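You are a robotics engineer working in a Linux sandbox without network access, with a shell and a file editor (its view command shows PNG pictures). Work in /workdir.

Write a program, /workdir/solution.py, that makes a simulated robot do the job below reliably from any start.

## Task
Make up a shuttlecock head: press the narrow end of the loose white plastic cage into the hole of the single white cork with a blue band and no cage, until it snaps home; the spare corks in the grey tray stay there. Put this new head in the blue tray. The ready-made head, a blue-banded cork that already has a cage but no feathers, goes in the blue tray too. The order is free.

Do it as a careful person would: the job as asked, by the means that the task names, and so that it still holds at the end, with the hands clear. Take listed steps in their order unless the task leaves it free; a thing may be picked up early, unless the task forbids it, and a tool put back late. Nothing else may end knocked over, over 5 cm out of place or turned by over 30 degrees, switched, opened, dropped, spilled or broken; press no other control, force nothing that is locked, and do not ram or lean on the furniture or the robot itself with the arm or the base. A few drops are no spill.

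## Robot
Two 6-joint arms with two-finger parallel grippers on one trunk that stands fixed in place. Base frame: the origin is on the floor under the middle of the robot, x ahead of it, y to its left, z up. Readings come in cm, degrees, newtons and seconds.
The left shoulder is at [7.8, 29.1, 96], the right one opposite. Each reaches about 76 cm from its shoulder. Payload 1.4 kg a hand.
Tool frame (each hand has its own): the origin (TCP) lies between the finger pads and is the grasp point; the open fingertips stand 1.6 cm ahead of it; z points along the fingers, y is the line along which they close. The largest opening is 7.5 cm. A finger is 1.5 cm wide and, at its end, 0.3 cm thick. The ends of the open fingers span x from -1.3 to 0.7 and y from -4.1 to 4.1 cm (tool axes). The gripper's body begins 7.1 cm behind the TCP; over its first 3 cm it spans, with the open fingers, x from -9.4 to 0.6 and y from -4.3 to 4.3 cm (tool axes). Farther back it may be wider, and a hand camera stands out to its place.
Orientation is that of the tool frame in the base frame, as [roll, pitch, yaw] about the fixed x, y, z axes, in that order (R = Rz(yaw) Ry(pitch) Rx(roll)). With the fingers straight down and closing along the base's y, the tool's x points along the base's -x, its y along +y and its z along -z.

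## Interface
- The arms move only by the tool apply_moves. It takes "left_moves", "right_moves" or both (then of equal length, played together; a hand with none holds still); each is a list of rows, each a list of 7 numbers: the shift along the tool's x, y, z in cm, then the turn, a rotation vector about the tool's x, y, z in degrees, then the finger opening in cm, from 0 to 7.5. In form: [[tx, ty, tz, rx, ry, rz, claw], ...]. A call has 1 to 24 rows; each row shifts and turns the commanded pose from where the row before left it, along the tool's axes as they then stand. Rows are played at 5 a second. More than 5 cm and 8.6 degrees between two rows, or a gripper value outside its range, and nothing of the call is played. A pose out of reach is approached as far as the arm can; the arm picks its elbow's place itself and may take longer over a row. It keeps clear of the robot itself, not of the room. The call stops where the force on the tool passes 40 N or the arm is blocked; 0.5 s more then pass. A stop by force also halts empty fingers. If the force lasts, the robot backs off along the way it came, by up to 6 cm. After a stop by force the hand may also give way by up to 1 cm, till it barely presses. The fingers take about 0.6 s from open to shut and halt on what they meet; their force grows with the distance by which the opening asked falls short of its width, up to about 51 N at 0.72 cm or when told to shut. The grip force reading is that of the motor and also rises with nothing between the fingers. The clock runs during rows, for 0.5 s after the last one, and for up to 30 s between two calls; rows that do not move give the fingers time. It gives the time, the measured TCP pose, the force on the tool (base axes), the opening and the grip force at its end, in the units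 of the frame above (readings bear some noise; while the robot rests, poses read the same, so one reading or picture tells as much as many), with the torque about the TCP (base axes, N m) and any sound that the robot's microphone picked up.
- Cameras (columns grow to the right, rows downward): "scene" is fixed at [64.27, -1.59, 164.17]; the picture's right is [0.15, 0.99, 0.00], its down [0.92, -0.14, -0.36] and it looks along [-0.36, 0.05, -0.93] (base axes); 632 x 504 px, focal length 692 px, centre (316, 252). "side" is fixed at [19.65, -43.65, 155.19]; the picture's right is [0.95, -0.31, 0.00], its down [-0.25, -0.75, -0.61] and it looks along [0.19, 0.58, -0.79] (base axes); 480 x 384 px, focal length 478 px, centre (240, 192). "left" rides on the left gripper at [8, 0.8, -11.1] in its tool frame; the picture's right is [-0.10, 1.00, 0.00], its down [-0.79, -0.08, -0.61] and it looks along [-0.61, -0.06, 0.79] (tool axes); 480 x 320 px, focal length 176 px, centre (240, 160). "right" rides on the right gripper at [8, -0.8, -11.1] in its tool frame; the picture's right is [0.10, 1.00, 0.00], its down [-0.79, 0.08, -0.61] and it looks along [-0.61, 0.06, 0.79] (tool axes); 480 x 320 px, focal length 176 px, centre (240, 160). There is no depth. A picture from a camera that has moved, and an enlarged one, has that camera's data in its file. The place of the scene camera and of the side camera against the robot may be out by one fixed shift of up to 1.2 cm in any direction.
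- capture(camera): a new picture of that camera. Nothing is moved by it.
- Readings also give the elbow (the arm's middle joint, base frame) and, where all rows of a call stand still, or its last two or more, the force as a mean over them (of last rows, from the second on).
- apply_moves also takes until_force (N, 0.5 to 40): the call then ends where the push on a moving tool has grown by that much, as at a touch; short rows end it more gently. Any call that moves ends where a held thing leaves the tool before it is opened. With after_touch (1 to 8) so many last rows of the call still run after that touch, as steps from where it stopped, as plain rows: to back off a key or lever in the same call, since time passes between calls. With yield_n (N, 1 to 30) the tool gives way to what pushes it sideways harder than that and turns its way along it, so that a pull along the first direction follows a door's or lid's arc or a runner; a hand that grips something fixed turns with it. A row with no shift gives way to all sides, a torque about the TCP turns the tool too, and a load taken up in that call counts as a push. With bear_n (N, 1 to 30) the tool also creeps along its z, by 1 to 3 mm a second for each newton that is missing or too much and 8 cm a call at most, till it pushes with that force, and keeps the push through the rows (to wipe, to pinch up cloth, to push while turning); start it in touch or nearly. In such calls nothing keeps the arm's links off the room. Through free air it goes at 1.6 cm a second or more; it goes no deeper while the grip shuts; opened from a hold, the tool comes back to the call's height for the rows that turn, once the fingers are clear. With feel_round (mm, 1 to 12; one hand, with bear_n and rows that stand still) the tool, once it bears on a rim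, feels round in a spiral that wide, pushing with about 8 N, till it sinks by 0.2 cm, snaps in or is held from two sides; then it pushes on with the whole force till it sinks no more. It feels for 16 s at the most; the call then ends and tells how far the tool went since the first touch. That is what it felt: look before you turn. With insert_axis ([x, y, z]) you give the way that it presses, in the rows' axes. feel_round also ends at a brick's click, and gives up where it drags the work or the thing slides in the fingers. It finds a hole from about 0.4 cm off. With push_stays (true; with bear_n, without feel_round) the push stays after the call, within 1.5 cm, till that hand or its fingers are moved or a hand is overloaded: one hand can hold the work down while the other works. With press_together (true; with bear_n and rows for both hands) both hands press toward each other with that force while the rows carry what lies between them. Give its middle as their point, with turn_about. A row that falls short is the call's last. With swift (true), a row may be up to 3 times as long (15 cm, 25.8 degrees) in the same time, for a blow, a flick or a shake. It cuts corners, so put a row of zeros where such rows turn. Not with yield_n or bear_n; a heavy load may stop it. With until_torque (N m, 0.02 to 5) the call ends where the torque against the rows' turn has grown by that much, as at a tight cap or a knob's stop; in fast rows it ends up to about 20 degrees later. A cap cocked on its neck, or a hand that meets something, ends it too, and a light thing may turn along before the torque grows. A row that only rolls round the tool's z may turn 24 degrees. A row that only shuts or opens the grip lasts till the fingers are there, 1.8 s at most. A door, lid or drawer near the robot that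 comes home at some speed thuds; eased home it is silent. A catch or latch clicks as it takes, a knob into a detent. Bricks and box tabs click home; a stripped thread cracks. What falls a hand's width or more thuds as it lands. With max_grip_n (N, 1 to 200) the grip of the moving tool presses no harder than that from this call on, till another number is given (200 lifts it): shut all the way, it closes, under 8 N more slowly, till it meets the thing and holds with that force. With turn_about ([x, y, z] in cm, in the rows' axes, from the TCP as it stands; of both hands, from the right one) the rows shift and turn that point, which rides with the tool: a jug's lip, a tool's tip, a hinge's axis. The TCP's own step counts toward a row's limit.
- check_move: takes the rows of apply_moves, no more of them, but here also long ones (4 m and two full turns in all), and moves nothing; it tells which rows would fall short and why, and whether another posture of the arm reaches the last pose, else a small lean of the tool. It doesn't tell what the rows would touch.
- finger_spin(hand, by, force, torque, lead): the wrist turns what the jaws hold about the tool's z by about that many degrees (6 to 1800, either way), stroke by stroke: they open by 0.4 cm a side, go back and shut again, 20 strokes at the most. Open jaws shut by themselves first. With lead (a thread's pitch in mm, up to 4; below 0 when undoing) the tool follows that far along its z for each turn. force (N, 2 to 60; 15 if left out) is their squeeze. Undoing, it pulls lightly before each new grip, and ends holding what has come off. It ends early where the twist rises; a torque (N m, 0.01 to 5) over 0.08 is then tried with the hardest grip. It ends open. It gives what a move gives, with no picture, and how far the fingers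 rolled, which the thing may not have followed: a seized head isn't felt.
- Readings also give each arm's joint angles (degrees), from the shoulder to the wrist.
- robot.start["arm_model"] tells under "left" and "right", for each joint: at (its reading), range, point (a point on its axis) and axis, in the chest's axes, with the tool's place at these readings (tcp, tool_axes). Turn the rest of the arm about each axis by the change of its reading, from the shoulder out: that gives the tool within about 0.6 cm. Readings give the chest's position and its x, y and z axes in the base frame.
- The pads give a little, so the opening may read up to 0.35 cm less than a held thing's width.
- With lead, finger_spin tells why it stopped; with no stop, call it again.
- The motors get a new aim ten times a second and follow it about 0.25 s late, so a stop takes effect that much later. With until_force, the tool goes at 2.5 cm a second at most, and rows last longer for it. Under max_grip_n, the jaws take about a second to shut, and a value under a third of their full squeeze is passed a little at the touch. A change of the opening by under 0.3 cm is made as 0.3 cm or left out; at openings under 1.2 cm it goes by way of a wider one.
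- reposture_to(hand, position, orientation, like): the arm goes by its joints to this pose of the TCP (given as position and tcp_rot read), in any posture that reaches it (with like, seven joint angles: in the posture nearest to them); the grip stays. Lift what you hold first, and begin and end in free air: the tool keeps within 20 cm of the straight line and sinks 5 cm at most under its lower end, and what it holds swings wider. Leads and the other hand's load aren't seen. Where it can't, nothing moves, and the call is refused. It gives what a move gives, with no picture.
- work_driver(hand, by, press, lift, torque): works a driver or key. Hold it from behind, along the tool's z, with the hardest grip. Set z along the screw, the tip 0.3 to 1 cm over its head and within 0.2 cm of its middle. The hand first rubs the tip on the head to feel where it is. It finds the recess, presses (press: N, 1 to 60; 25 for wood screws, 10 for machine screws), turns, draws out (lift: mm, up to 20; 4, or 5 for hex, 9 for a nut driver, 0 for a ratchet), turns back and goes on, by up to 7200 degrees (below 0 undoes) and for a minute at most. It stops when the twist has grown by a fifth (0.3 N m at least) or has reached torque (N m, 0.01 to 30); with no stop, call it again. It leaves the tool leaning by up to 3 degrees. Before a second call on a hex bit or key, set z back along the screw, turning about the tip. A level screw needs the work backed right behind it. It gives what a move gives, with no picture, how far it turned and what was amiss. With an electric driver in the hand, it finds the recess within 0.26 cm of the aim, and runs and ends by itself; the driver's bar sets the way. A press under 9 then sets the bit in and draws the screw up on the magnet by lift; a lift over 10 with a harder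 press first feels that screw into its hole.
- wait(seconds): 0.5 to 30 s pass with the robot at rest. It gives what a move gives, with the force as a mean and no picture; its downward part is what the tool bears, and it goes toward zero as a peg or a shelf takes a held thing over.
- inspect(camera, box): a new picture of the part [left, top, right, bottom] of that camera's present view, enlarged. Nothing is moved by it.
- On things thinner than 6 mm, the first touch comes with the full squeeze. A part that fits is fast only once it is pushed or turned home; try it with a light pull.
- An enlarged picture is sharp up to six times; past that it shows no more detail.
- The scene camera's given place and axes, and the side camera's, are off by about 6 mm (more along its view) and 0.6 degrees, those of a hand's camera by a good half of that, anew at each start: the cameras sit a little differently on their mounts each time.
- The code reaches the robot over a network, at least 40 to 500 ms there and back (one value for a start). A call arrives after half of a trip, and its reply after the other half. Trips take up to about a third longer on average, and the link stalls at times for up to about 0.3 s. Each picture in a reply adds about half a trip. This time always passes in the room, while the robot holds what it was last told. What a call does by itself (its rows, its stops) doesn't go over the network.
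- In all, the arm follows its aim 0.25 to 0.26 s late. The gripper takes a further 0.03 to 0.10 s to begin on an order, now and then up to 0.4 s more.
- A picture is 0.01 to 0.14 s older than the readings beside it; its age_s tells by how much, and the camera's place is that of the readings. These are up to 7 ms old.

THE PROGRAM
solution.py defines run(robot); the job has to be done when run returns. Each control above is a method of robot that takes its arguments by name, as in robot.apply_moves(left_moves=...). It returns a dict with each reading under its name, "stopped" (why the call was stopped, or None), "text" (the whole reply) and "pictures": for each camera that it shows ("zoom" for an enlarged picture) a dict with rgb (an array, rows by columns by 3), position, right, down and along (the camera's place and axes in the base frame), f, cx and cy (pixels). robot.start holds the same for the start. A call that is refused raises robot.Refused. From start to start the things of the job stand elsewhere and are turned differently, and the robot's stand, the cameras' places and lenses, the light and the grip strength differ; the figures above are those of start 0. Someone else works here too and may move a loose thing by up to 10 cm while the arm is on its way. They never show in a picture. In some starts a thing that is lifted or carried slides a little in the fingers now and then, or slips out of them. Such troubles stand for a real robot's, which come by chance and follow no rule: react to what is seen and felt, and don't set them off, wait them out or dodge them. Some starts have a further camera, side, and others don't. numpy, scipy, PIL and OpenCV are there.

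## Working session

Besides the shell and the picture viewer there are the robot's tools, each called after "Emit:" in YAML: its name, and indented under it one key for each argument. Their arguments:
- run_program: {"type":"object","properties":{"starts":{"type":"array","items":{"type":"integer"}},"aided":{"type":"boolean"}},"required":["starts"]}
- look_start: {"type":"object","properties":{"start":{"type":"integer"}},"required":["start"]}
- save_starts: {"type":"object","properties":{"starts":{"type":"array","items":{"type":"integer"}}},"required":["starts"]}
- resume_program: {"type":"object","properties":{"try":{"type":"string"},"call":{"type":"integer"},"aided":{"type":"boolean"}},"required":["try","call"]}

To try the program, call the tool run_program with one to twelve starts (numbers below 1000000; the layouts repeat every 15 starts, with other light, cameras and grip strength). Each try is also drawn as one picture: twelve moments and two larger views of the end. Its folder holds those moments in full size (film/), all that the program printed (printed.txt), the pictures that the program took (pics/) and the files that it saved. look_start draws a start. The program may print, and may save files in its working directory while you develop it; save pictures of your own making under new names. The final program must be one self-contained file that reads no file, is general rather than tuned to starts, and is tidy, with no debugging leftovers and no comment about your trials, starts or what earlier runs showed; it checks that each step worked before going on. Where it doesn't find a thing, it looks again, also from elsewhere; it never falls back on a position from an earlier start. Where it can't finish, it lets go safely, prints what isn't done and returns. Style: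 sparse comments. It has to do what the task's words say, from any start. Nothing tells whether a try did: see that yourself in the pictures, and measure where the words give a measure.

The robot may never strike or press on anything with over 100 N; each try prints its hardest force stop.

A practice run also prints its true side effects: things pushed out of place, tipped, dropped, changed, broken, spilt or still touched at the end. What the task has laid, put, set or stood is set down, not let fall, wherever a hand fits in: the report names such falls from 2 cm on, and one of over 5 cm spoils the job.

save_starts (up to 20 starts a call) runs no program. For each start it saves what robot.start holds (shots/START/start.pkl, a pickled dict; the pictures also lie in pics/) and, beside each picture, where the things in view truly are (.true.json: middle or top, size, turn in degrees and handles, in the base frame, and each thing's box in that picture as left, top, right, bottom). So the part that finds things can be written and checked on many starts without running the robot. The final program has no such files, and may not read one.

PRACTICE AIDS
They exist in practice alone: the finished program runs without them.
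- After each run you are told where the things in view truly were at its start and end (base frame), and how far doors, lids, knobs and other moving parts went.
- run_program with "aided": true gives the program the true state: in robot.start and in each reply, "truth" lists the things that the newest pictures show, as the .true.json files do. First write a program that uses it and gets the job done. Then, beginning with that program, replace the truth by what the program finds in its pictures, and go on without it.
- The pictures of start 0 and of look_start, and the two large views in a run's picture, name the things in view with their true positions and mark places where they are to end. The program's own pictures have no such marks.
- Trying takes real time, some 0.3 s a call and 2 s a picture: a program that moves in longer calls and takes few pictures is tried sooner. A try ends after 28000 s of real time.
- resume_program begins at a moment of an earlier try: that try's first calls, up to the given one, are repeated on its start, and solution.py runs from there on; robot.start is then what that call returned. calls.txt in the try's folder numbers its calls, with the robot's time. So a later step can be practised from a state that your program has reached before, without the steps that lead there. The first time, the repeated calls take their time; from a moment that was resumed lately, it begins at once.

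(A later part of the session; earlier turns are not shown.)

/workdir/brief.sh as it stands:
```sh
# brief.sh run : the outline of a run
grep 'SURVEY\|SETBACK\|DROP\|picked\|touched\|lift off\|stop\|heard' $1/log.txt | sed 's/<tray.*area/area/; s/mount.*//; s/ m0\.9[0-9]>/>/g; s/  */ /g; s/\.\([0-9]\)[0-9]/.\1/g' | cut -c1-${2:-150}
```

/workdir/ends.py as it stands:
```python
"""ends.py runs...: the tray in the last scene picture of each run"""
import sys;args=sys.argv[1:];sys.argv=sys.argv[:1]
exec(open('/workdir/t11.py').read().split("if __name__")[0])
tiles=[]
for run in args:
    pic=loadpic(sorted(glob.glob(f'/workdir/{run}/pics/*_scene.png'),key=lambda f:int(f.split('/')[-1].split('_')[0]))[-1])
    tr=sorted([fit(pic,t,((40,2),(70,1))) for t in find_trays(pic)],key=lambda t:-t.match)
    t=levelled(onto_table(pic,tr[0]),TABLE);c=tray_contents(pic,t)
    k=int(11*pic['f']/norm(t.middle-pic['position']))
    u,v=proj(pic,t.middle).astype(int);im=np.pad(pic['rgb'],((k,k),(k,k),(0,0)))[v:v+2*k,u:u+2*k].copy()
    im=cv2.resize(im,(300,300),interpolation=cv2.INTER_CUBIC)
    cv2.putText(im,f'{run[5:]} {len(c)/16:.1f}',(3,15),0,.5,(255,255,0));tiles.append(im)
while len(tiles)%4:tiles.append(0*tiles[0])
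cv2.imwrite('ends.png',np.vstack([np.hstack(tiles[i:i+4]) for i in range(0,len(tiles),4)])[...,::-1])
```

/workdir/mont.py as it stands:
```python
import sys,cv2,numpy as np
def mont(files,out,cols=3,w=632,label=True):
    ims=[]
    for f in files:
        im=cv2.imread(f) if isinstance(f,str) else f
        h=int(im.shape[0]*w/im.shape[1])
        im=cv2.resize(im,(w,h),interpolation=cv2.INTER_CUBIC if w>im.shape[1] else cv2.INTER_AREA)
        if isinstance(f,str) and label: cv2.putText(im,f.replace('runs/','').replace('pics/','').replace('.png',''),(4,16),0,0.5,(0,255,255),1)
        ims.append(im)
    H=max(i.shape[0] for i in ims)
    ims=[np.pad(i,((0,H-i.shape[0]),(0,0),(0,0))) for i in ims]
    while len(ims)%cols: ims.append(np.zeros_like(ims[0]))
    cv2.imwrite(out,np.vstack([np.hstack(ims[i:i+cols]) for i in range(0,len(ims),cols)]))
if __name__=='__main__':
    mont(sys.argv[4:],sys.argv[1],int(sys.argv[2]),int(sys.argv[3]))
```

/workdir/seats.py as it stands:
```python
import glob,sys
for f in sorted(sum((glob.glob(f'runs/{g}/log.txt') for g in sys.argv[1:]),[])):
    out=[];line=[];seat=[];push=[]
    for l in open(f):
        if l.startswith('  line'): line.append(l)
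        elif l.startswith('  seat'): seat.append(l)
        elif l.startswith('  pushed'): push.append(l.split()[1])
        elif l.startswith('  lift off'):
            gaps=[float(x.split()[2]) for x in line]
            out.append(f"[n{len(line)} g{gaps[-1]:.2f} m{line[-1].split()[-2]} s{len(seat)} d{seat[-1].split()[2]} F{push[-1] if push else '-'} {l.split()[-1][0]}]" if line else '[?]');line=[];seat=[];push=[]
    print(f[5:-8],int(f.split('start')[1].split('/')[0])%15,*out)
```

Emit:
run_program:
  starts: [4000,4001,4002,4003,4004,4005,4006,4007,4008,4009,4010,4011]

```text
start 4000: the program ran to its end; ended at 158 s after 135 calls; force stops 0; side effects: none; picture: runs/030_start4000/film.png
truly, at the start (base frame, cm): blue-banded cork middle [46.5, 14.4, 76.1], turned 74.0 degrees; heads tray middle [37.9, -13.5, 76.7], turned 116.0 degrees; head cork middle [57.3, 16.1, 76.3], turned 84.0 degrees; feather middle [44.1, 52.5, 76.1], turned -122.0 degrees; feather middle [44.7, 52.7, 75.3], turned -168.0 degrees; feather middle [44.4, 54.6, 75.2], turned -174.0 degrees; feather middle [46.9, 51.4, 76.8], turned 175.0 degrees; feather middle [46.0, 48.3, 75.2], turned -170.0 degrees; feather middle [46.2, 50.0, 75.2], turned -172.0 degrees; feather middle [45.7, 55.0, 76.2], turned 153.0 degrees; feather middle [46.9, 53.2, 76.7], turned 157.0 degrees; feather middle [46.7, 48.0, 76.1], turned -140.0 degrees; feather middle [45.0, 57.5, 75.2], turned 167.0 degrees; feather middle [47.7, 48.1, 76.2], turned -145.0 degrees; feather middle [47.7, 49.9, 76.0], turned 165.0 degrees; feather middle [45.3, 59.1, 75.2], turned 178.0 degrees
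truly, at the end (base frame, cm): blue-banded cork middle [37.8, -13.0, 76.7], turned 111.0 degrees; heads tray middle [37.9, -13.5, 76.7], turned 116.0 degrees; head cork middle [39.3, -18.5, 76.7], turned 51.0 degrees; feather middle [46.7, 48.0, 76.1], turned -140.0 degrees; feather middle [44.1, 52.5, 76.1], turned -122.0 degrees; feather middle [46.0, 48.3, 75.2], turned -170.0 degrees; feather middle [47.7, 48.1, 76.2], turned -145.0 degrees; feather middle [46.9, 51.4, 76.8], turned 175.0 degrees; feather middle [44.4, 54.6, 75.2], turned -174.0 degrees; feather middle [49.3, 51.5, 76.9], turned -175.0 degrees; feather middle [50.0, 48.8, 75.9], turned 173.0 degrees; feather middle [45.0, 57.5, 75.2], turned 167.0 degrees; feather middle [45.3, 59.1, 75.2], turned 178.0 degrees; feather middle [52.3, 50.3, 75.2], turned 14.0 degrees; stalk frame middle [41.0, -16.5, 77.1], turned 51.0 degrees; stalk frame middle [40.2, -11.8, 77.1], turned -63.0 degrees
Both heads lie in the blue tray.
END in tray 2 area 26.75 snapped True t 155.5 cpu 28

start 4001: the program ran to its end; ended at 257 s after 178 calls; force stops 0; side effects: none; picture: runs/030_start4001/film.png
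truly, at the start (base frame, cm): blue-banded cork middle [37.9, 0.7, 76.1], turned 84.0 degrees; heads tray middle [40.8, -12.3, 76.7], turned -180.0 degrees; head cork middle [57.3, 16.1, 76.3], turned 84.0 degrees; stalk frame middle [45.0, 20.0, 77.0], turned -90.0 degrees; stalk frame middle [57.6, 18.7, 76.6], turned 84.0 degrees; clear tape roll middle [57.7, -0.1, 75.7], turned -90.0 degrees; black-banded cork middle [65.4, 10.1, 76.2], turned -31.0 degrees; bare cork middle [64.4, 4.6, 76.3], turned -90.0 degrees; feather middle [46.6, 48.0, 76.1], turned -140.0 degrees; cork band middle [66.1, 9.6, 76.4], turned -31.0 degrees; feather middle [47.6, 48.1, 76.2], turned -145.0 degrees; feather middle [45.9, 48.3, 75.2], turned -170.0 degrees
truly, at the end (base frame, cm): blue-banded cork middle [40.6, -9.5, 76.7], turned 103.0 degrees; heads tray middle [40.8, -12.0, 76.7], turned 180.0 degrees; head cork middle [38.6, -14.7, 76.7], turned 31.0 degrees; feather middle [46.6, 48.0, 76.1], turned -140.0 degrees; feather middle [44.0, 52.5, 76.1], turned -122.0 degrees; feather middle [45.9, 48.3, 75.2], turned -170.0 degrees; feather middle [47.6, 48.1, 76.2], turned -145.0 degrees; feather middle [46.2, 50.0, 75.2], turned -172.0 degrees; feather middle [45.3, 51.6, 75.3], turned -170.0 degrees; feather middle [46.9, 51.4, 76.8], turned 175.0 degrees; feather middle [47.3, 50.5, 76.2], turned 126.0 degrees; feather middle [47.7, 49.9, 76.0], turned 165.0 degrees; feather middle [46.9, 53.2, 76.7], turned 157.0 degrees; feather middle [44.4, 54.6, 75.2], turned -174.0 degrees; feather middle [49.3, 51.5, 76.9], turned -175.0 degrees; feather middle [50.0, 48.8, 75.9], turned 173.0 degrees
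Both heads lie in the blue tray.
END in tray 2 area 28.5625 snapped True t 251.6 cpu 46

start 4002: the program ran to its end; ended at 234 s after 176 calls; force stops 0; side effects: none; picture: runs/030_start4002/film.png
truly, at the start (base frame, cm): blue-banded cork middle [37.4, 6.2, 76.1], turned 110.0 degrees; heads tray middle [37.3, -26.3, 76.7], turned 47.0 degrees; head cork middle [57.3, 11.1, 76.3], turned 84.0 degrees; stalk frame middle [45.0, 15.0, 77.0], turned -90.0 degrees; clear tape roll middle [57.7, -5.2, 75.7], turned -90.0 degrees; stalk frame middle [57.6, 13.7, 76.6], turned 84.0 degrees; feather middle [61.9, -22.0, 75.2], turned -98.0 degrees; feather middle [46.7, 43.0, 76.1], turned -140.0 degrees; bare cork middle [64.4, -0.5, 76.3], turned -90.0 degrees; feather middle [47.7, 43.1, 76.2], turned -145.0 degrees; feather middle [46.0, 43.3, 75.2], turned -170.0 degrees; feather middle [63.5, -21.7, 75.3], turned -85.0 degrees; feather middle [46.2, 45.0, 75.2], turned -172.0 degrees; feather middle [44.1, 47.5, 76.1], turned -122.0 degrees; feather middle [50.0, 43.8, 75.9], turned 173.0 degrees; black-banded cork middle [65.4, 5.1, 76.2], turned -31.0 degrees
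truly, at the end (base frame, cm): blue-banded cork middle [31.9, -28.0, 76.7], turned -104.0 degrees; heads tray middle [37.3, -26.7, 76.7], turned 46.0 degrees; head cork middle [38.2, -24.4, 76.7], turned -83.0 degrees; stalk frame middle [34.5, -27.7, 77.1], turned -47.0 degrees; feather middle [44.1, 47.5, 76.1], turned -122.0 degrees; stalk frame middle [38.7, -27.0, 77.1], turned -83.0 degrees; feather middle [44.7, 47.7, 75.3], turned -168.0 degrees; feather middle [46.7, 43.0, 76.1], turned -140.0 degrees; feather middle [46.9, 46.4, 76.8], turned 175.0 degrees; feather middle [45.3, 46.6, 75.3], turned -170.0 degrees; feather middle [46.0, 43.3, 75.2], turned -170.0 degrees; feather middle [46.2, 45.0, 75.2], turned -172.0 degrees; feather middle [44.4, 49.6, 75.2], turned -174.0 degrees; feather middle [46.9, 48.2, 76.7], turned 157.0 degrees; feather middle [47.7, 43.1, 76.2], turned -145.0 degrees; feather middle [47.3, 45.5, 76.2], turned 126.0 degrees
Both heads lie in the blue tray.
END in tray 2 area 33.625 snapped True t 228.2 cpu 53

start 4003: the program ran to its end; ended at 317 s after 261 calls; force stops 4, the hardest at 48 N; side effects: none; picture: runs/030_start4003/film.png
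truly, at the start (base frame, cm): blue-banded cork middle [33.8, 1.3, 76.1], turned 96.0 degrees; heads tray middle [37.2, -11.3, 76.7], turned 9.0 degrees; head cork middle [57.3, 16.1, 76.3], turned 84.0 degrees; stalk frame middle [45.0, 20.0, 77.0], turned -90.0 degrees; clear tape roll middle [57.7, -0.1, 75.7], turned -90.0 degrees; stalk frame middle [57.6, 18.7, 76.6], turned 84.0 degrees; feather middle [61.9, -17.0, 75.2], turned -98.0 degrees; feather middle [46.6, 48.0, 76.1], turned -140.0 degrees; bare cork middle [64.4, 4.6, 76.3], turned -90.0 degrees; feather middle [47.6, 48.1, 76.2], turned -145.0 degrees; feather middle [45.9, 48.3, 75.2], turned -170.0 degrees; feather middle [46.2, 50.0, 75.2], turned -172.0 degrees; feather middle [44.0, 52.5, 76.1], turned -122.0 degrees; feather middle [50.0, 48.8, 75.9], turned 173.0 degrees; feather middle [47.7, 49.9, 76.0], turned 165.0 degrees; feather middle [45.3, 51.6, 75.3], turned -170.0 degrees
truly, at the end (base frame, cm): blue-banded cork middle [43.0, -5.0, 76.7], turned -92.0 degrees; heads tray middle [37.9, -9.8, 76.7], turned 10.0 degrees; head cork middle [34.4, -10.6, 76.7], turned -6.0 degrees; feather middle [46.6, 48.0, 76.1], turned -140.0 degrees; feather middle [44.0, 52.5, 76.1], turned -122.0 degrees; feather middle [45.9, 48.3, 75.2], turned -170.0 degrees; feather middle [47.6, 48.1, 76.2], turned -145.0 degrees; feather middle [46.2, 50.0, 75.2], turned -172.0 degrees; feather middle [45.3, 51.6, 75.3], turned -170.0 degrees; feather middle [46.9, 51.4, 76.8], turned 175.0 degrees; feather middle [47.7, 49.9, 76.0], turned 165.0 degrees; feather middle [44.4, 54.6, 75.2], turned -174.0 degrees; feather middle [49.3, 51.5, 76.9], turned -175.0 degrees; feather middle [50.0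, 48.8, 75.9], turned 173.0 degrees; feather middle [45.6, 55.0, 76.2], turned 153.0 degrees; feather middle [49.5, 48.5, 75.4], turned 108.0 degrees
Looking again, as the right arm stopped: stopped in row 2 (right hand): the force on the tool passed its limit at 40 N (the readings are from after the stop); the commanded pose is now the measured one.
Looking again, as the right arm stopped: stopped in row 2 (right hand): the force on the tool passed its limit at 40 N (the readings are from after the stop); the commanded pose is now the measured one.
Looking again, as the right arm stopped: stopped in row 2 (right hand): the force on the tool passed its limit at 40 N (the readings are from after the stop); the commanded pose is now the measured one.
Looking again, as the right arm stopped: stopped in row 1 (right hand): the force on the tool passed its limit at 48 N (the readings are from after the stop); the commanded pose is now the measured one.
Both heads lie in the blue tray.
END in tray 2 area 29.5 snapped True t 316.6 cpu 67

start 4004: the program ran to its end; ended at 269 s after 230 calls; force stops 0; side effects: none; picture: runs/030_start4004/film.png
truly, at the start (base frame, cm): blue-banded cork middle [46.5, 2.0, 76.1], turned 6.0 degrees; heads tray middle [46.6, -26.1, 76.7], turned -49.0 degrees; head cork middle [57.3, 6.1, 76.3], turned 84.0 degrees; stalk frame middle [45.0, 10.0, 77.0], turned -90.0 degrees; stalk frame middle [57.6, 8.7, 76.6], turned 84.0 degrees; feather middle [46.7, 38.0, 76.1], turned -140.0 degrees; feather middle [46.0, 38.3, 75.2], turned -170.0 degrees; feather middle [47.7, 38.1, 76.2], turned -145.0 degrees; feather middle [46.2, 40.0, 75.2], turned -172.0 degrees; feather middle [44.1, 42.5, 76.1], turned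 -122.0 degrees; clear tape roll middle [57.7, -10.2, 75.7], turned -90.0 degrees; feather middle [50.0, 38.8, 75.9], turned 173.0 degrees; feather middle [47.7, 39.9, 76.0], turned 165.0 degrees; feather middle [46.9, 41.4, 76.8], turned 175.0 degrees; feather middle [47.3, 40.5, 76.2], turned 126.0 degrees; feather middle [44.7, 42.7, 75.3], turned -168.0 degrees
truly, at the end (base frame, cm): blue-banded cork middle [45.4, -24.2, 76.7], turned 38.0 degrees; heads tray middle [46.6, -26.1, 76.7], turned -48.0 degrees; head cork middle [51.1, -25.8, 76.7], turned -97.0 degrees; feather middle [44.1, 42.5, 76.1], turned -122.0 degrees; feather middle [44.4, 44.6, 75.2], turned -174.0 degrees; feather middle [46.9, 41.4, 76.8], turned 175.0 degrees; feather middle [45.7, 45.0, 76.2], turned 153.0 degrees; feather middle [46.0, 38.3, 75.2], turned -170.0 degrees; feather middle [45.0, 47.5, 75.2], turned 167.0 degrees; feather middle [46.7, 38.0, 76.1], turned -140.0 degrees; feather middle [49.3, 41.5, 76.9], turned -175.0 degrees; feather middle [49.8, 41.2, 76.0], turned -170.0 degrees; feather middle [50.0, 38.8, 75.9], turned 173.0 degrees; stalk frame middle [43.7, -22.2, 77.1], turned -136.0 degrees; stalk frame middle [48.8, -27.2, 77.1], turned -97.0 degrees; feather middle [52.3, 40.3, 75.2], turned 14.0 degrees
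Both heads lie in the blue tray.
END in tray 2 area 28.75 snapped True t 268.9 cpu 53

start 4005: the program ran to its end; ended at 261 s after 221 calls; force stops 0; side effects: none; picture: runs/030_start4005/film.png
truly, at the start (base frame, cm): blue-banded cork middle [52.7, 9.5, 76.1], turned 122.0 degrees; heads tray middle [37.2, -15.8, 76.7], turned 20.0 degrees; head cork middle [57.3, 16.1, 76.3], turned 84.0 degrees; stalk frame middle [45.0, 20.0, 77.0], turned -90.0 degrees; stalk frame middle [57.6, 18.7, 76.6], turned 84.0 degrees; clear tape roll middle [57.7, -0.1, 75.7], turned -90.0 degrees; feather middle [46.6, 48.0, 76.1], turned -140.0 degrees; feather middle [47.6, 48.1, 76.2], turned -145.0 degrees; feather middle [45.9, 48.3, 75.2], turned -170.0 degrees; feather middle [46.2, 50.0, 75.2], turned -172.0 degrees; black-banded cork middle [65.4, 10.1, 76.2], turned -31.0 degrees; feather middle [44.0, 52.5, 76.1], turned -122.0 degrees; feather middle [50.0, 48.8, 75.9], turned 173.0 degrees
truly, at the end (base frame, cm): blue-banded cork middle [34.1, -16.5, 76.6], turned 137.0 degrees; heads tray middle [37.2, -15.8, 76.7], turned 21.0 degrees; head cork middle [40.8, -14.2, 76.7], turned -83.0 degrees; feather middle [46.6, 48.0, 76.1], turned -140.0 degrees; feather middle [44.0, 52.5, 76.1], turned -122.0 degrees; feather middle [45.9, 48.3, 75.2], turned -170.0 degrees; feather middle [47.6, 48.1, 76.2], turned -145.0 degrees; feather middle [46.2, 50.0, 75.2], turned -172.0 degrees; feather middle [46.9, 51.4, 76.8], turned 175.0 degrees; feather middle [44.7, 52.7, 75.3], turned -168.0 degrees; feather middle [44.4, 54.6, 75.2], turned -174.0 degrees; feather middle [49.3, 51.5, 76.9], turned -175.0 degrees; feather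 middle [50.0, 48.8, 75.9], turned 173.0 degrees; feather middle [45.6, 55.0, 76.2], turned 153.0 degrees; feather middle [45.0, 57.5, 75.2], turned 167.0 degrees; feather middle [45.2, 59.1, 75.2], turned 178.0 degrees
Both heads lie in the blue tray.
END in tray 2 area 27.0 snapped True t 257.5 cpu 59

start 4006: the program ran to its end; ended at 289 s after 223 calls; force stops 0; side effects: none; picture: runs/030_start4006/film.png
truly, at the start (base frame, cm): blue-banded cork middle [34.9, 11.6, 76.1], turned -162.0 degrees; heads tray middle [47.3, -19.9, 76.7], turned -122.0 degrees; head cork middle [57.3, 16.1, 76.3], turned 84.0 degrees; stalk frame middle [45.0, 20.0, 77.0], turned -90.0 degrees; stalk frame middle [57.6, 18.7, 76.6], turned 84.0 degrees; clear tape roll middle [57.7, -0.2, 75.7], turned -90.0 degrees; black-banded cork middle [65.4, 10.1, 76.2], turned -31.0 degrees; feather middle [46.7, 48.0, 76.1], turned -140.0 degrees; bare cork middle [64.4, 4.5, 76.3], turned -90.0 degrees; cork band middle [66.1, 9.6, 76.4], turned -31.0 degrees; feather middle [61.9, -17.0, 75.2], turned -98.0 degrees; feather middle [47.7, 48.1, 76.2], turned -145.0 degrees; feather middle [46.0, 48.3, 75.2], turned -170.0 degrees
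truly, at the end (base frame, cm): blue-banded cork middle [46.5, -16.9, 76.7], turned -76.0 degrees; heads tray middle [47.3, -19.9, 76.7], turned -122.0 degrees; head cork middle [45.7, -23.7, 76.7], turned 69.0 degrees; feather middle [46.7, 48.0, 76.1], turned -140.0 degrees; feather middle [44.1, 52.5, 76.1], turned -122.0 degrees; feather middle [46.0, 48.3, 75.2], turned -170.0 degrees; feather middle [47.7, 48.1, 76.2], turned -145.0 degrees; feather middle [46.2, 50.0, 75.2], turned -172.0 degrees; feather middle [45.3, 51.6, 75.3], turned -170.0 degrees; feather middle [46.9, 51.4, 76.8], turned 175.0 degrees; feather middle [44.7, 52.7, 75.3], turned -168.0 degrees; feather middle [47.7, 49.9, 76.0], turned 165.0 degrees; feather middle [47.3, 50.5, 76.2], turned 126.0 degrees; feather middle [46.9, 53.2, 76.7], turned 157.0 degrees; feather middle [44.4, 54.6, 75.2], turned -174.0 degrees; feather middle [49.3, 51.5, 76.9], turned -175.0 degrees
Both heads lie in the blue tray.
END in tray 2 area 27.0625 snapped True t 285.4 cpu 64

start 4007: the program ran to its end; ended at 279 s after 226 calls; force stops 0; side effects: none; picture: runs/030_start4007/film.png
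truly, at the start (base frame, cm): blue-banded cork middle [35.1, 0.4, 76.1], turned 153.0 degrees; heads tray middle [39.4, -13.0, 76.7], turned -31.0 degrees; head cork middle [57.3, 16.1, 76.3], turned 84.0 degrees; stalk frame middle [45.0, 20.0, 77.0], turned -90.0 degrees; clear tape roll middle [57.7, -0.1, 75.7], turned -90.0 degrees; stalk frame middle [57.6, 18.7, 76.6], turned 84.0 degrees; feather middle [46.6, 48.0, 76.1], turned -140.0 degrees; feather middle [61.9, -17.0, 75.2], turned -98.0 degrees; feather middle [47.6, 48.1, 76.2], turned -145.0 degrees; feather middle [45.9, 48.3, 75.2], turned -170.0 degrees; feather middle [63.5, -16.7, 75.3], turned -85.0 degrees; feather middle [46.2, 50.0, 75.2], turned -172.0 degrees; feather middle [44.0, 52.5, 76.1], turned -122.0 degrees; bare cork middle [64.4, 4.6, 76.3], turned -90.0 degrees
truly, at the end (base frame, cm): blue-banded cork middle [42.5, -17.7, 76.7], turned 89.0 degrees; heads tray middle [39.1, -12.4, 76.7], turned -30.0 degrees; head cork middle [35.5, -13.3, 76.7], turned -39.0 degrees; feather middle [46.6, 48.0, 76.1], turned -140.0 degrees; feather middle [44.0, 52.5, 76.1], turned -122.0 degrees; feather middle [45.9, 48.3, 75.2], turned -170.0 degrees; feather middle [47.6, 48.1, 76.2], turned -145.0 degrees; feather middle [46.2, 50.0, 75.2], turned -172.0 degrees; feather middle [45.3, 51.6, 75.3], turned -170.0 degrees; feather middle [46.9, 51.4, 76.8], turned 175.0 degrees; feather middle [44.7, 52.7, 75.3], turned -168.0 degrees; feather middle [47.7, 49.9, 76.0], turned 165.0 degrees; feather middle [47.3, 50.5, 76.2], turned 126.0 degrees; feather middle [46.9, 53.2, 76.7], turned 157.0 degrees; feather middle [44.4, 54.6, 75.2], turned -174.0 degrees; feather middle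 [49.3, 51.5, 76.9], turned -175.0 degrees
Looking again, as the cage has moved in the hand.
Both heads lie in the blue tray.
END in tray 2 area 27.125 snapped True t 278.0 cpu 52

start 4008: the program ran to its end; ended at 152 s after 129 calls; force stops 0; side effects: none; picture: runs/030_start4008/film.png
truly, at the start (base frame, cm): blue-banded cork middle [41.6, 8.1, 76.1], turned 46.0 degrees; heads tray middle [36.7, -20.3, 76.7], turned 37.0 degrees; head cork middle [57.3, 11.1, 76.3], turned 84.0 degrees; stalk frame middle [45.0, 15.0, 77.0], turned -90.0 degrees; clear tape roll middle [57.7, -5.1, 75.7], turned -90.0 degrees; stalk frame middle [57.6, 13.7, 76.6], turned 84.0 degrees
truly, at the end (base frame, cm): blue-banded cork middle [39.8, -18.5, 76.7], turned 84.0 degrees; heads tray middle [36.4, -19.8, 76.7], turned 36.0 degrees; head cork middle [31.1, -21.8, 76.7], turned -37.0 degrees; feather middle [44.0, 47.5, 76.1], turned -122.0 degrees; feather middle [46.6, 43.0, 76.1], turned -140.0 degrees; feather middle [44.7, 47.7, 75.3], turned -168.0 degrees; feather middle [45.9, 43.3, 75.2], turned -170.0 degrees; feather middle [45.3, 46.6, 75.3], turned -170.0 degrees; feather middle [46.9, 46.4, 76.8], turned 175.0 degrees; feather middle [46.2, 45.0, 75.2], turned -172.0 degrees; feather middle [44.4, 49.6, 75.2], turned -174.0 degrees; feather middle [47.6, 43.1, 76.2], turned -145.0 degrees; feather middle [47.3, 45.5, 76.2], turned 126.0 degrees; feather middle [47.7, 44.9, 76.0], turned 165.0 degrees; feather middle [49.3, 46.5, 76.9], turned -175.0 degrees; feather middle [50.0, 43.8, 75.9], turned 173.0 degrees
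Both heads lie in the blue tray.
END in tray 2 area 25.875 snapped True t 149.7 cpu 32

start 4009: the program ran to its end; ended at 305 s after 230 calls; force stops 0; side effects: none; picture: runs/030_start4009/film.png
truly, at the start (base frame, cm): blue-banded cork middle [59.6, 11.1, 76.1], turned 107.0 degrees; heads tray middle [39.7, -19.8, 76.7], turned 117.0 degrees; head cork middle [57.3, 16.1, 76.3], turned 84.0 degrees; stalk frame middle [45.0, 20.0, 77.0], turned -90.0 degrees; stalk frame middle [57.6, 18.7, 76.6], turned 84.0 degrees; clear tape roll middle [57.7, -0.2, 75.7], turned -90.0 degrees; feather middle [61.9, -17.0, 75.2], turned -98.0 degrees; feather middle [63.5, -16.7, 75.3], turned -85.0 degrees; feather middle [46.7, 48.0, 76.1], turned -140.0 degrees; black-banded cork middle [65.4, 10.1, 76.2], turned -31.0 degrees; bare cork middle [64.4, 4.5, 76.3], turned -90.0 degrees; feather middle [47.7, 48.1, 76.2], turned -145.0 degrees; cork band middle [66.1, 9.6, 76.4], turned -31.0 degrees; feather middle [46.0, 48.3, 75.2], turned -170.0 degrees; feather middle [46.2, 50.0, 75.2], turned -172.0 degrees; feather middle [50.0, 48.8, 75.9], turned 173.0 degrees
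truly, at the end (base frame, cm): blue-banded cork middle [37.5, -16.5, 76.7], turned 107.0 degrees; heads tray middle [39.3, -20.0, 76.7], turned 117.0 degrees; head cork middle [39.9, -22.9, 76.7], turned 68.0 degrees; feather middle [46.7, 48.0, 76.1], turned -140.0 degrees; feather middle [44.1, 52.5, 76.1], turned -122.0 degrees; feather middle [46.0, 48.3, 75.2], turned -170.0 degrees; feather middle [47.7, 48.1, 76.2], turned -145.0 degrees; feather middle [46.2, 50.0, 75.2], turned -172.0 degrees; feather middle [45.3, 51.6, 75.3], turned -170.0 degrees; feather middle [46.9, 51.4, 76.8], turned 175.0 degrees; feather middle [44.7, 52.7, 75.3], turned -168.0 degrees; feather middle [47.7, 49.9, 76.0], turned 165.0 degrees; feather middle [47.3, 50.5, 76.2], turned 126.0 degrees; feather middle [46.9, 53.2, 76.7], turned 157.0 degrees; feather middle [44.4, 54.6, 75.2], turned -174.0 degrees; feather middle [49.3, 51.5, 76.9], turned -175.0 degrees
Both heads lie in the blue tray.
END in tray 2 area 22.5625 snapped True t 303.9 cpu 50

start 4010: the program ran to its end; ended at 318 s after 262 calls; force stops 0; side effects: none; picture: runs/030_start4010/film.png
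truly, at the start (base frame, cm): blue-banded cork middle [48.9, 1.5, 76.1], turned 36.0 degrees; heads tray middle [46.0, -23.0, 76.7], turned 46.0 degrees; head cork middle [57.3, 16.1, 76.3], turned 84.0 degrees; stalk frame middle [45.0, 20.0, 77.0], turned -90.0 degrees; stalk frame middle [57.6, 18.7, 76.6], turned 84.0 degrees; clear tape roll middle [57.7, -0.2, 75.7], turned -90.0 degrees; feather middle [61.9, -17.0, 75.2], turned -98.0 degrees; black-banded cork middle [65.4, 10.1, 76.2], turned -31.0 degrees; bare cork middle [64.4, 4.5, 76.3], turned -90.0 degrees; cork band middle [66.1, 9.6, 76.4], turned -31.0 degrees; feather middle [63.5, -16.7, 75.3], turned -85.0 degrees; feather middle [46.7, 48.0, 76.1], turned -140.0 degrees; feather middle [47.7, 48.1, 76.2], turned -145.0 degrees; feather middle [46.0, 48.3, 75.2], turned -170.0 degrees; feather middle [46.2, 50.0, 75.2], turned -172.0 degrees
truly, at the end (base frame, cm): blue-banded cork middle [47.9, -20.3, 76.7], turned 86.0 degrees; heads tray middle [46.2, -22.9, 76.7], turned 46.0 degrees; head cork middle [44.3, -25.2, 76.7], turned 39.0 degrees; feather middle [46.7, 48.0, 76.1], turned -140.0 degrees; feather middle [46.0, 48.3, 75.2], turned -170.0 degrees; feather middle [49.6, 48.5, 75.4], turned 108.0 degrees; stalk frame middle [46.2, -23.5, 77.1], turned 39.0 degrees; stalk frame middle [50.4, -21.1, 77.0], turned -20.0 degrees; feather middle [61.9, -17.0, 75.2], turned -98.0 degrees
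Both heads lie in the blue tray.
END in tray 2 area 34.375 snapped True t 316.1 cpu 50

start 4011: the program ran to its end; ended at 321 s after 277 calls; force stops 0; side effects: none; picture: runs/030_start4011/film.png
truly, at the start (base frame, cm): blue-banded cork middle [44.3, -3.7, 76.1], turned 71.0 degrees; heads tray middle [53.6, -27.3, 76.7], turned -7.0 degrees; head cork middle [62.3, 11.1, 76.3], turned 84.0 degrees; stalk frame middle [50.0, 15.0, 77.0], turned -90.0 degrees; stalk frame middle [62.6, 13.7, 76.6], turned 84.0 degrees; feather middle [51.6, 43.0, 76.1], turned -140.0 degrees; clear tape roll middle [62.7, -5.1, 75.7], turned -90.0 degrees; feather middle [50.9, 43.3, 75.2], turned -170.0 degrees; feather middle [52.6, 43.1, 76.2], turned -145.0 degrees; feather middle [51.2, 45.0, 75.2], turned -172.0 degrees; feather middle [49.0, 47.5, 76.1], turned -122.0 degrees; feather middle [52.7, 44.9, 76.0], turned 165.0 degrees; feather middle [55.0, 43.8, 75.9], turned 173.0 degrees; feather middle [51.9, 46.4, 76.8], turned 175.0 degrees; feather middle [66.9, -22.0, 75.2], turned -98.0 degrees; feather middle [49.7, 47.7, 75.3], turned -168.0 degrees
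truly, at the end (base frame, cm): blue-banded cork middle [57.3, -28.7, 76.7], turned -30.0 degrees; heads tray middle [54.1, -27.3, 76.7], turned -7.0 degrees; head cork middle [51.0, -26.7, 76.7], turned 79.0 degrees; feather middle [49.0, 47.5, 76.1], turned -122.0 degrees; feather middle [50.9, 43.3, 75.2], turned -170.0 degrees; feather middle [51.6, 43.0, 76.1], turned -140.0 degrees; feather middle [49.4, 49.6, 75.2], turned -174.0 degrees; feather middle [51.2, 45.0, 75.2], turned -172.0 degrees; feather middle [52.6, 43.1, 76.2], turned -145.0 degrees; stalk frame middle [53.6, -26.6, 77.1], turned 79.0 degrees; stalk frame middle [58.7, -26.5, 77.1], turned -51.0 degrees
Both heads lie in the blue tray.
END in tray 2 area 33.4375 snapped True t 321.0 cpu 51
```

```bash
cd /workdir; python3 seats.py '030_*'; bash brief.sh runs/030_start4003 | cut -c1-200; python3 ends.py runs/030_*
```

```text
030_start4000 10 [n7 g0.55 m0.93 s12 d0.40 F17 T]
030_start4001 11 [n11 g0.45 m0.88 s9 d0.42 F20 T]
030_start4002 12 [n8 g0.58 m0.90 s7 d0.38 F17 T]
030_start4003 13 [n10 g0.36 m0.79 s10 d0.39 F17 T]
030_start4004 14 [n8 g0.51 m0.90 s12 d0.24 F23 T]
030_start4005 0 [n8 g0.55 m0.90 s15 d0.37 F17 T]
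030_start4006 1 [n10 g0.34 m0.89 s8 d0.36 F23 T]
030_start4007 2 [n9 g0.23 m0.77 s13 d0.32 F- F] [n9 g0.41 m0.78 s15 d0.23 F26 T]
030_start4008 3 [n9 g0.43 m0.90 s7 d0.41 F17 T]
030_start4009 4 [n7 g0.59 m0.90 s8 d0.44 F23 T]
030_start4010 5 [n9 g0.21 m0.91 s9 d0.43 F20 T]
030_start4011 6 [n9 g0.34 m0.91 s13 d0.45 F23 T]
SURVEY <head [57.3 17.4 76.5] t80 y83> <cork [33.7 0.9 76.5] t3 y-169> <cage [45.8 21.4 77.1] t3 y-137> area 0.0
 picked; level 75.4 
 touched True above nominal -0.2
SURVEY <cork [33.7 0.9 76.5] t3 y-177> <cage [45.7 21.3 77.1] t3 y-136> area 17.3
 picked; level 75.2 
 [147.6] l p[33.2 0.2 81.1 ] lag[ 0.5 -0.4 0.8] Fz2.6 o3.8 ['heard: snap']
 lift off <head [ 0.5 -0.0 2.0] t171 y-176 m0.5> True
 touched True above nominal 1.4
SURVEY <head [ 37.5 -21.2 76.5] t81 y139> area 17.0
 [194.0] r p[ 34.8 -18.6 80.0] lag[-0.6 -0.0 6.5] Fz3.7 o5.5 stopped in row 2 (right hand): the force on the tool passed its limit at 40 N (the readin
SETBACK the right arm stopped: stopped in row 2 (right hand): the force on the tool passed its limit at 40 N (the readings are from after the stop); t
 [195.2] r p[ 35.2 -18.6 83.8] lag[ 0.3 0.0 -1.1] Fz-2.1 o5.5 ['stops so far: 1, the hardest at 40 N']
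 [200.8] r p[ 30.5 -41. 95.9] lag[ 0.0 0.4 -1.0] Fz0.1 o7.4 ['stops so far: 1, the hardest at 40 N']
 [201.6] r p[ 30.4 -41.2 96.9] lag[-0.0 0.2 -0.0] Fz-3.0 o7.4 ['stops so far: 1, the hardest at 40 N']
SURVEY <head [ 37.5 -21.2 76.5] t81 y139> area 17.1
 [209.4] r p[ 35.8 -19.5 85.1] lag[ 0.2 -0.0 0.5 ] Fz1.1 o7.4 ['stops so far: 1, the hardest at 40 N']
 [211.5] r p[ 36. -18.6 80.8] lag[0.3 0.0 0.5] Fz3.1 o5.5 ['stops so far: 1, the hardest at 40 N']
 [212.7] r p[ 35.7 -18.6 80.3] lag[0.2 0.0 0.4] Fz1.3 o5.5 ['stops so far: 1, the hardest at 40 N']
 [213.9] r p[ 35.7 -18.7 79.9] lag[0.2 0.1 1.8] Fz12.3 o5.5 ['stops so far: 1, the hardest at 40 N']
 [216.1] r p[ 35.8 -18.6 79.7] lag[0.3 0.2 4.4] Fz28.7 o5.5 ['stops so far: 1, the hardest at 40 N']
 [217.4] r p[ 34.8 -18.6 80.0] lag[-0.5 0.3 6.5] Fz4.2 o5.5 stopped in row 2 (right hand): the force on the tool passed its limit at 40 N (the reading
SETBACK the right arm stopped: stopped in row 2 (right hand): the force on the tool passed its limit at 40 N (the readings are from after the stop); t
 [218.6] r p[ 35.3 -18.6 83.8] lag[ 0.4 -0.0 -1.1] Fz-2.6 o5.5 ['stops so far: 2, the hardest at 40 N']
 [224.1] r p[ 30.6 -40.8 95.9] lag[ 0.1 0.5 -1.0] Fz-2.2 o7.4 ['stops so far: 2, the hardest at 40 N']
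 [224.9] r p[ 30.4 -41.2 97.0] lag[-0.0 0.1 0.0] Fz-1.9 o7.4 ['stops so far: 2, the hardest at 40 N']
SURVEY <head [ 37.5 -21.2 76.5] t81 y139> area 17.1
 [232.8] r p[ 35.8 -19.4 85.1] lag[0.2 0.0 0.5] Fz1.9 o7.4 ['stops so far: 2, the hardest at 40 N']
 [234.9] r p[ 35.8 -18.8 80.7] lag[ 0.2 -0.1 0.4] Fz2.4 o5.5 ['stops so far: 2, the hardest at 40 N']
 [236.6] r p[ 35.7 -18.7 80. ] lag[ 0.2 -0.1 1.9] Fz12.2 o5.5 ['stops so far: 2, the hardest at 40 N']
 [238.6] r p[ 35.8 -18.6 79.6] lag[ 0.3 -0.0 4.5] Fz28.6 o5.5 ['stops so far: 2, the hardest at 40 N']
 [239.9] r p[ 34.8 -18.7 80.0] lag[-0.6 -0.0 6.6] Fz4.3 o5.5 stopped in row 2 (right hand): the force on the tool passed its limit at 40 N (the readin
SETBACK the right arm stopped: stopped in row 2 (right hand): the force on the tool passed its limit at 40 N (the readings are from after the stop); t
 [241.1] r p[ 35.4 -18.6 83.7 ] lag[ 0.5 -0.0 -1.3 ] Fz-2.4 o5.5 ['stops so far: 3, the hardest at 40 N']
 [246.6] r p[ 30.7 -40.9 95.8] lag[ 0.2 0.4 -1.1] Fz-2.3 o7.4 ['stops so far: 3, the hardest at 40 N']
 [247.4] r p[ 30.4 -41.2 97.0] lag[-0.0 0.2 0.0] Fz-1.4 o7.4 ['stops so far: 3, the hardest at 40 N']
SURVEY <head [ 37.6 -21.2 76.5] t81 y139> area 17.6
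 [255.3] r p[ 35.7 -19.6 85.1] lag[ 0.1 -0.1 0.4] Fz1.5 o7.4 ['stops so far: 3, the hardest at 40 N']
 [257.3] r p[ 36.0 -18.5 80.8] lag[0.3 0.0 0.5 ] Fz2.2 o5.5 ['stops so far: 3, the hardest at 40 N']
 [258.6] r p[ 35.6 -18.6 80.3 ] lag[0.1 0.1 0.3] Fz0.5 o5.5 ['stops so far: 3, the hardest at 40 N']
 [259.8] r p[ 35.7 -18.7 79.9] lag[0.1 0.2 1.9] Fz10.6 o5.5 ['stops so far: 3, the hardest at 40 N']
 [261.7] r p[ 35.7 -18.6 79.6] lag[0.1 0.4 4.4] Fz27.5 o5.5 ['stops so far: 3, the hardest at 40 N']
 [262.7] r p[ 35.6 -18.5 79.2] lag[0.0 0.6 5.8] Fz36.6 o5.5 ['stops so far: 3, the hardest at 40 N']
 [263.6] r p[ 34.6 -18.4 80.0] lag[-1.0 1.0 8.0] Fz5.2 o5.5 stopped in row 1 (right hand): the force on the tool passed its limit at 48 N (the reading
SETBACK the right arm stopped: stopped in row 1 (right hand): the force on the tool passed its limit at 48 N (the readings are from after the stop); t
 [264.8] r p[ 35.2 -18.5 83.7] lag[ 0.6 -0.0 -1.2] Fz-2.8 o5.5 ['stops so far: 4, the hardest at 48 N']
 [270.3] r p[ 30.6 -40.9 96.0] lag[ 0.2 0.4 -0.9] Fz-0.6 o7.4 ['stops so far: 4, the hardest at 48 N']
 [271.2] r p[ 30.3 -41.3 96.9] lag[-0.1 0.0 -0.0] Fz-2.9 o7.4 ['stops so far: 4, the hardest at 48 N']
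SURVEY <head [ 37.5 -21.2 76.5] t81 y139> area 17.1
 [278.4] r p[ 35.4 -19.6 84.9] lag[-0.1 -0.1 0.2] Fz0.4 o7.4 ['stops so far: 4, the hardest at 48 N']
 [280.4] r p[ 36.1 -18.6 81.0] lag[ 0.2 -0.0 0.5] Fz2.0 o5.5 ['stops so far: 4, the hardest at 48 N']
 [281.6] r p[ 35.9 -18.6 80.4] lag[ 0.2 -0.0 0.5] Fz1.0 o5.5 ['stops so far: 4, the hardest at 48 N']
 [282.8] r p[ 35.8 -18.6 78.4] lag[ 0.3 -0.0 0.5] Fz1.6 o5.5 ['stops so far: 4, the hardest at 48 N']
 [284.1] r p[ 35.5 -18.7 77.2] lag[ 0.1 -0.0 0.5] Fz1.3 o5.5 ['stops so far: 4, the hardest at 48 N']
 [286.9] r p[ 35.4 -18.7 77.0] lag[ 0.1 -0.1 0.3] Fz0.9 o3.8 ['stops so far: 4, the hardest at 48 N']
 picked; level 75.1 
 [287.9] r p[ 34.9 -18.9 78.8] lag[-0.4 -0.2 -0.4] Fz-2.7 o3.8 ['stops so far: 4, the hardest at 48 N']
 [292.4] r p[ 35.1 -18.8 82.2] lag[-0.2 -0.1 -0.4] Fz-2.0 o3.8 ['stops so far: 4, the hardest at 48 N']
 [296.3] r p[ 39.2 -10.4 82.9] lag[ 0.0 -0.1 0.3] Fz-0.1 o3.8 ['stops so far: 4, the hardest at 48 N']
 [297.7] r p[38.9 -8.4 81.5] lag[-0.2 -0.1 0.2] Fz1.8 o3.8 ['stops so far: 4, the hardest at 48 N']
 [299.5] r p[39.4 -8.2 78.7] lag[0.1 0.2 0.6] Fz1.5 o3.8 ['stops so far: 4, the hardest at 48 N']
 [300.3] r p[39.4 -8.2 78.5] lag[0.2 0.2 0.7] Fz2.4 o3.8 ['stops so far: 4, the hardest at 48 N']
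 [301.1] r p[39.4 -8.1 78.4 ] lag[0.2 0.2 0.8] Fz3.4 o3.8 ['stops so far: 4, the hardest at 48 N']
 [301.9] r p[39.4 -8.2 78.1] lag[0.2 0.2 0.8 ] Fz3.0 o3.8 ['stops so far: 4, the hardest at 48 N']
 [302.7] r p[39.2 -8.3 77.6] lag[0.1 0.1 0.5] Fz1.1 o3.8 ['stops so far: 4, the hardest at 48 N']
 [303.5] r p[39.2 -8.4 77.3] lag[-0. -0.0 0.5] Fz1.7 o3.8 ['stops so far: 4, the hardest at 48 N']
 [304.3] r p[39.2 -8.4 77.3] lag[-0.0 -0.0 0.7] Fz4.2 o3.8 ['stops so far: 4, the hardest at 48 N']
 [305.1] r p[39.3 -8.3 77.3] lag[-0.0 -0.0 1.0] Fz5.4 o3.8 ['stops so far: 4, the hardest at 48 N']
 [306.0] r p[39.5 -8.3 77.3] lag[ 0.1 -0.1 1.2] Fz3.0 o3.8 ['stops so far: 4, the hardest at 48 N']
 touched True above nominal 0.4
 [307.0] r p[39.7 -8.0 77.3] lag[0.3 0.1 0.6] Fz2.2 o3.8 ['stops so far: 4, the hardest at 48 N']
 [308.2] r p[39.7 -8.0 77.3] lag[0.3 0.1 0.6] Fz1.7 o4.3 ['stops so far: 4, the hardest at 48 N']
 [309.5] r p[39.7 -8.0 77.3] lag[0.3 0.1 0.6] Fz1.9 o5.0 ['stops so far: 4, the hardest at 48 N']
 [311.3] r p[39.1 -8.4 82.1] lag[-0.2 -0.3 -0.5] Fz-3.0 o5.0 ['stops so far: 4, the hardest at 48 N']
 [312.3] r p[39.2 -8.3 84.4] lag[-0.1 -0.2 -0.5] Fz-2.6 o5.0 ['stops so far: 4, the hardest at 48 N']
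 [316.6] r p[ 30.4 -41.3 96.9] lag[-0.0 0.1 -0.0] Fz-1.6 o7.4 ['stops so far: 4, the hardest at 48 N']
SURVEY area 29.5
```

View /workdir/v/ends.png

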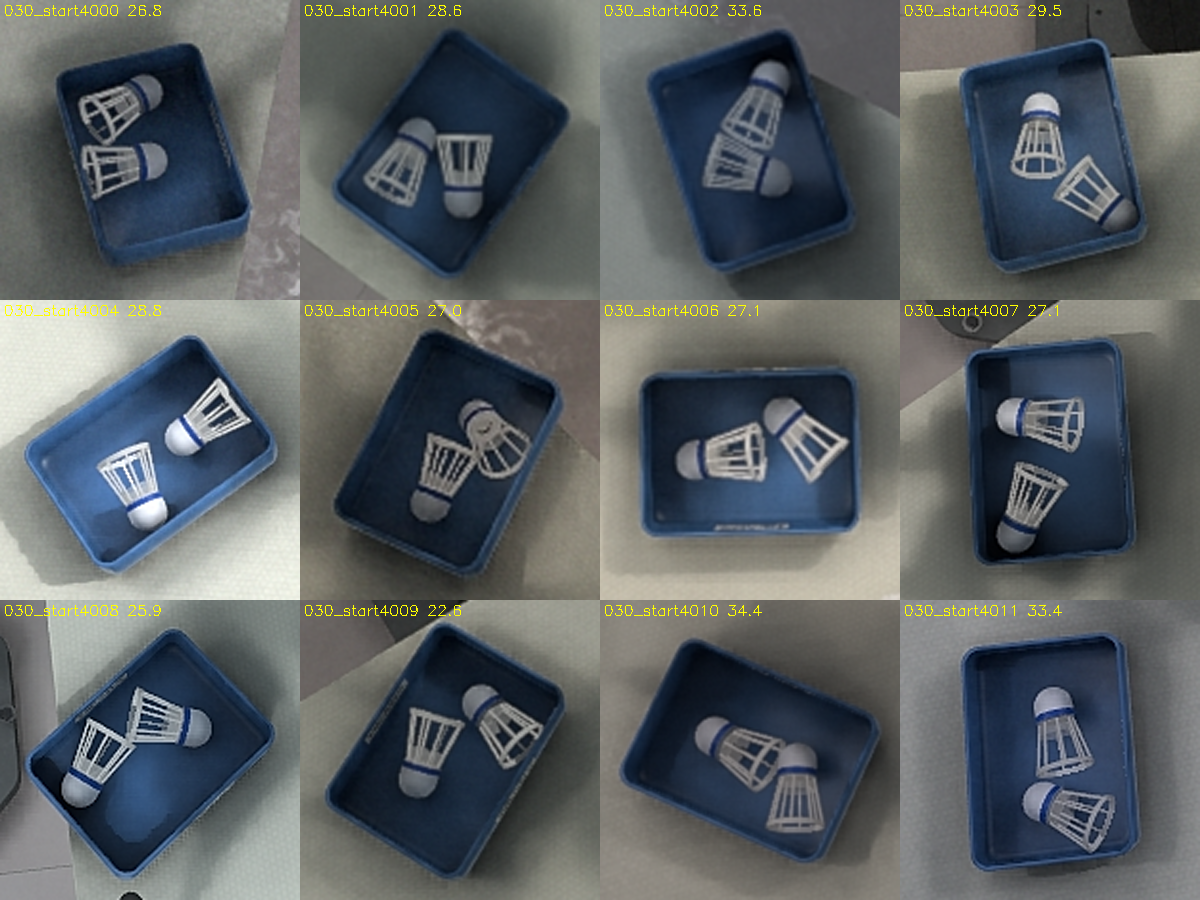

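```bash
cd /workdir && awk '/lift off/{f=1} f{print} /SETBACK/{exit}' runs/030_start4003/log.txt | grep -v '  pic$' | grep -v candidate | cut -c1-190; cat pics.py | head -30
```

```text
  lift off <head [ 0.51 -0.01  2.07] t171 y-176 m0.50> True
  tray plan (array([ 40.85, -11.12,  80.84]), array([-19.54,  -5.24,  29.69]), np.float64(0.9170189955160931))
    [156.3] l p[32.92  0.54 85.71] lag[-0.21  0.3  -0.74] Fz-1.4 o3.84  
    [159.6] l p[ 36.56 -24.35  86.04] lag[-0.04 -0.04  0.38] Fz0.1 o3.84  
  held <head [ 0.24 -0.02  2.7 ] t170 y-177 m0.93> grip at [-0.19 -0.04  0.29] 1 spin 9.11 o 3.84
    [161.7] l p[ 36.52 -24.49  82.13] lag[-0.04 -0.17  0.95] Fz1.8 o3.84  
    [162.5] l p[ 36.46 -24.35  81.45] lag[-0.1  -0.03  0.52] Fz0.4 o3.84  
    [163.3] l p[ 36.47 -24.43  81.44] lag[-0.12 -0.04  0.76] Fz1.1 o3.84  
    [164.1] l p[ 36.56 -24.54  81.42] lag[-0.05 -0.12  0.99] Fz0.8 o3.84  
    [164.9] l p[ 36.58 -24.64  81.43] lag[-0.01 -0.24  1.25] Fz2.5 o3.84  
  touched True above nominal 1.40
    [165.9] l p[ 36.59 -24.61  81.44] lag[ 0.   -0.21  0.66] Fz1.7 o3.84  
    [167.1] l p[ 36.58 -24.62  81.46] lag[-0.01 -0.22  0.68] Fz1.2 o4.32  
    [168.3] l p[ 36.57 -24.53  81.23] lag[-0.02 -0.13  0.45] Fz1.4 o6.62  
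    [170.2] l p[ 35.39 -25.64  87.18] lag[-0.05 -0.17  0.61] Fz0.0 o6.62  
    [175.6] l p[43.97 31.86 94.11] lag[ 0.16 -0.08 -0.28] Fz1.0 o7.49  
    [177.8] l p[30.78 41.52 96.79] lag[ 0.3   0.13 -0.21] Fz2.7 o7.49  
  scan scene
SURVEY <head [ 37.59 -21.21  76.56] t81 y139 m0.92> <tray [ 36.9  -11.69  77.  ] t0 y8 m0.95> area 17.06
    [185.9] r p[ 35.85 -19.58  85.08] lag[ 0.24 -0.08  0.42] Fz1.8 o7.49  
  closer <head [ 37.74 -20.59  76.8 ] t82 y137 m0.94>
    [187.9] r p[ 35.88 -18.79  80.95] lag[ 0.22 -0.08  0.52] Fz0.5 o5.59  
  track <head [ 37.63 -20.56  76.72] t82 y136 m0.90> shift [-0.11  0.03 -0.08]
    [189.3] r p[ 35.66 -18.82  80.35] lag[ 0.05 -0.17  0.4 ] Fz2.0 o5.59  
    [190.5] r p[ 35.82 -18.69  79.98] lag[ 0.14 -0.12  1.92] Fz11.6 o5.57  
  track <head [ 37.64 -20.55  76.65] t82 y136 m0.88> shift [ 0.01  0.01 -0.07]
    [192.8] r p[ 35.86 -18.72  79.67] lag[ 0.25 -0.13  4.45] Fz29.0 o5.52  
    [194.0] r p[ 34.88 -18.68  80.08] lag[-0.64 -0.08  6.59] Fz3.7 o5.59 stopped in row 2 (right hand): the force on the tool passed its limit at 40 N (the readings are from after the stop);
SETBACK the right arm stopped: stopped in row 2 (right hand): the force on the tool passed its limit at 40 N (the readings are from after the stop); the commanded pose is now the measured on
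"""pics.py run regex [n]: pictures taken just before the log lines that match"""
import sys,re,glob
from mont import mont
run=sys.argv[1];files=sorted(f for f in glob.glob(run+'/pics/*.png') if not f.split('/')[-1].startswith('000'))
k=0;out=[]
for l in open(run+'/log.txt'):
    if l.startswith('      pic'):k+=1
    elif re.search(sys.argv[2],l):out.append(files[k-1]);print(files[k-1][-14:],l.strip()[:120])
mont(out[:int(sys.argv[3]) if len(sys.argv)>3 else 9],'v/m.png',3,480)
```

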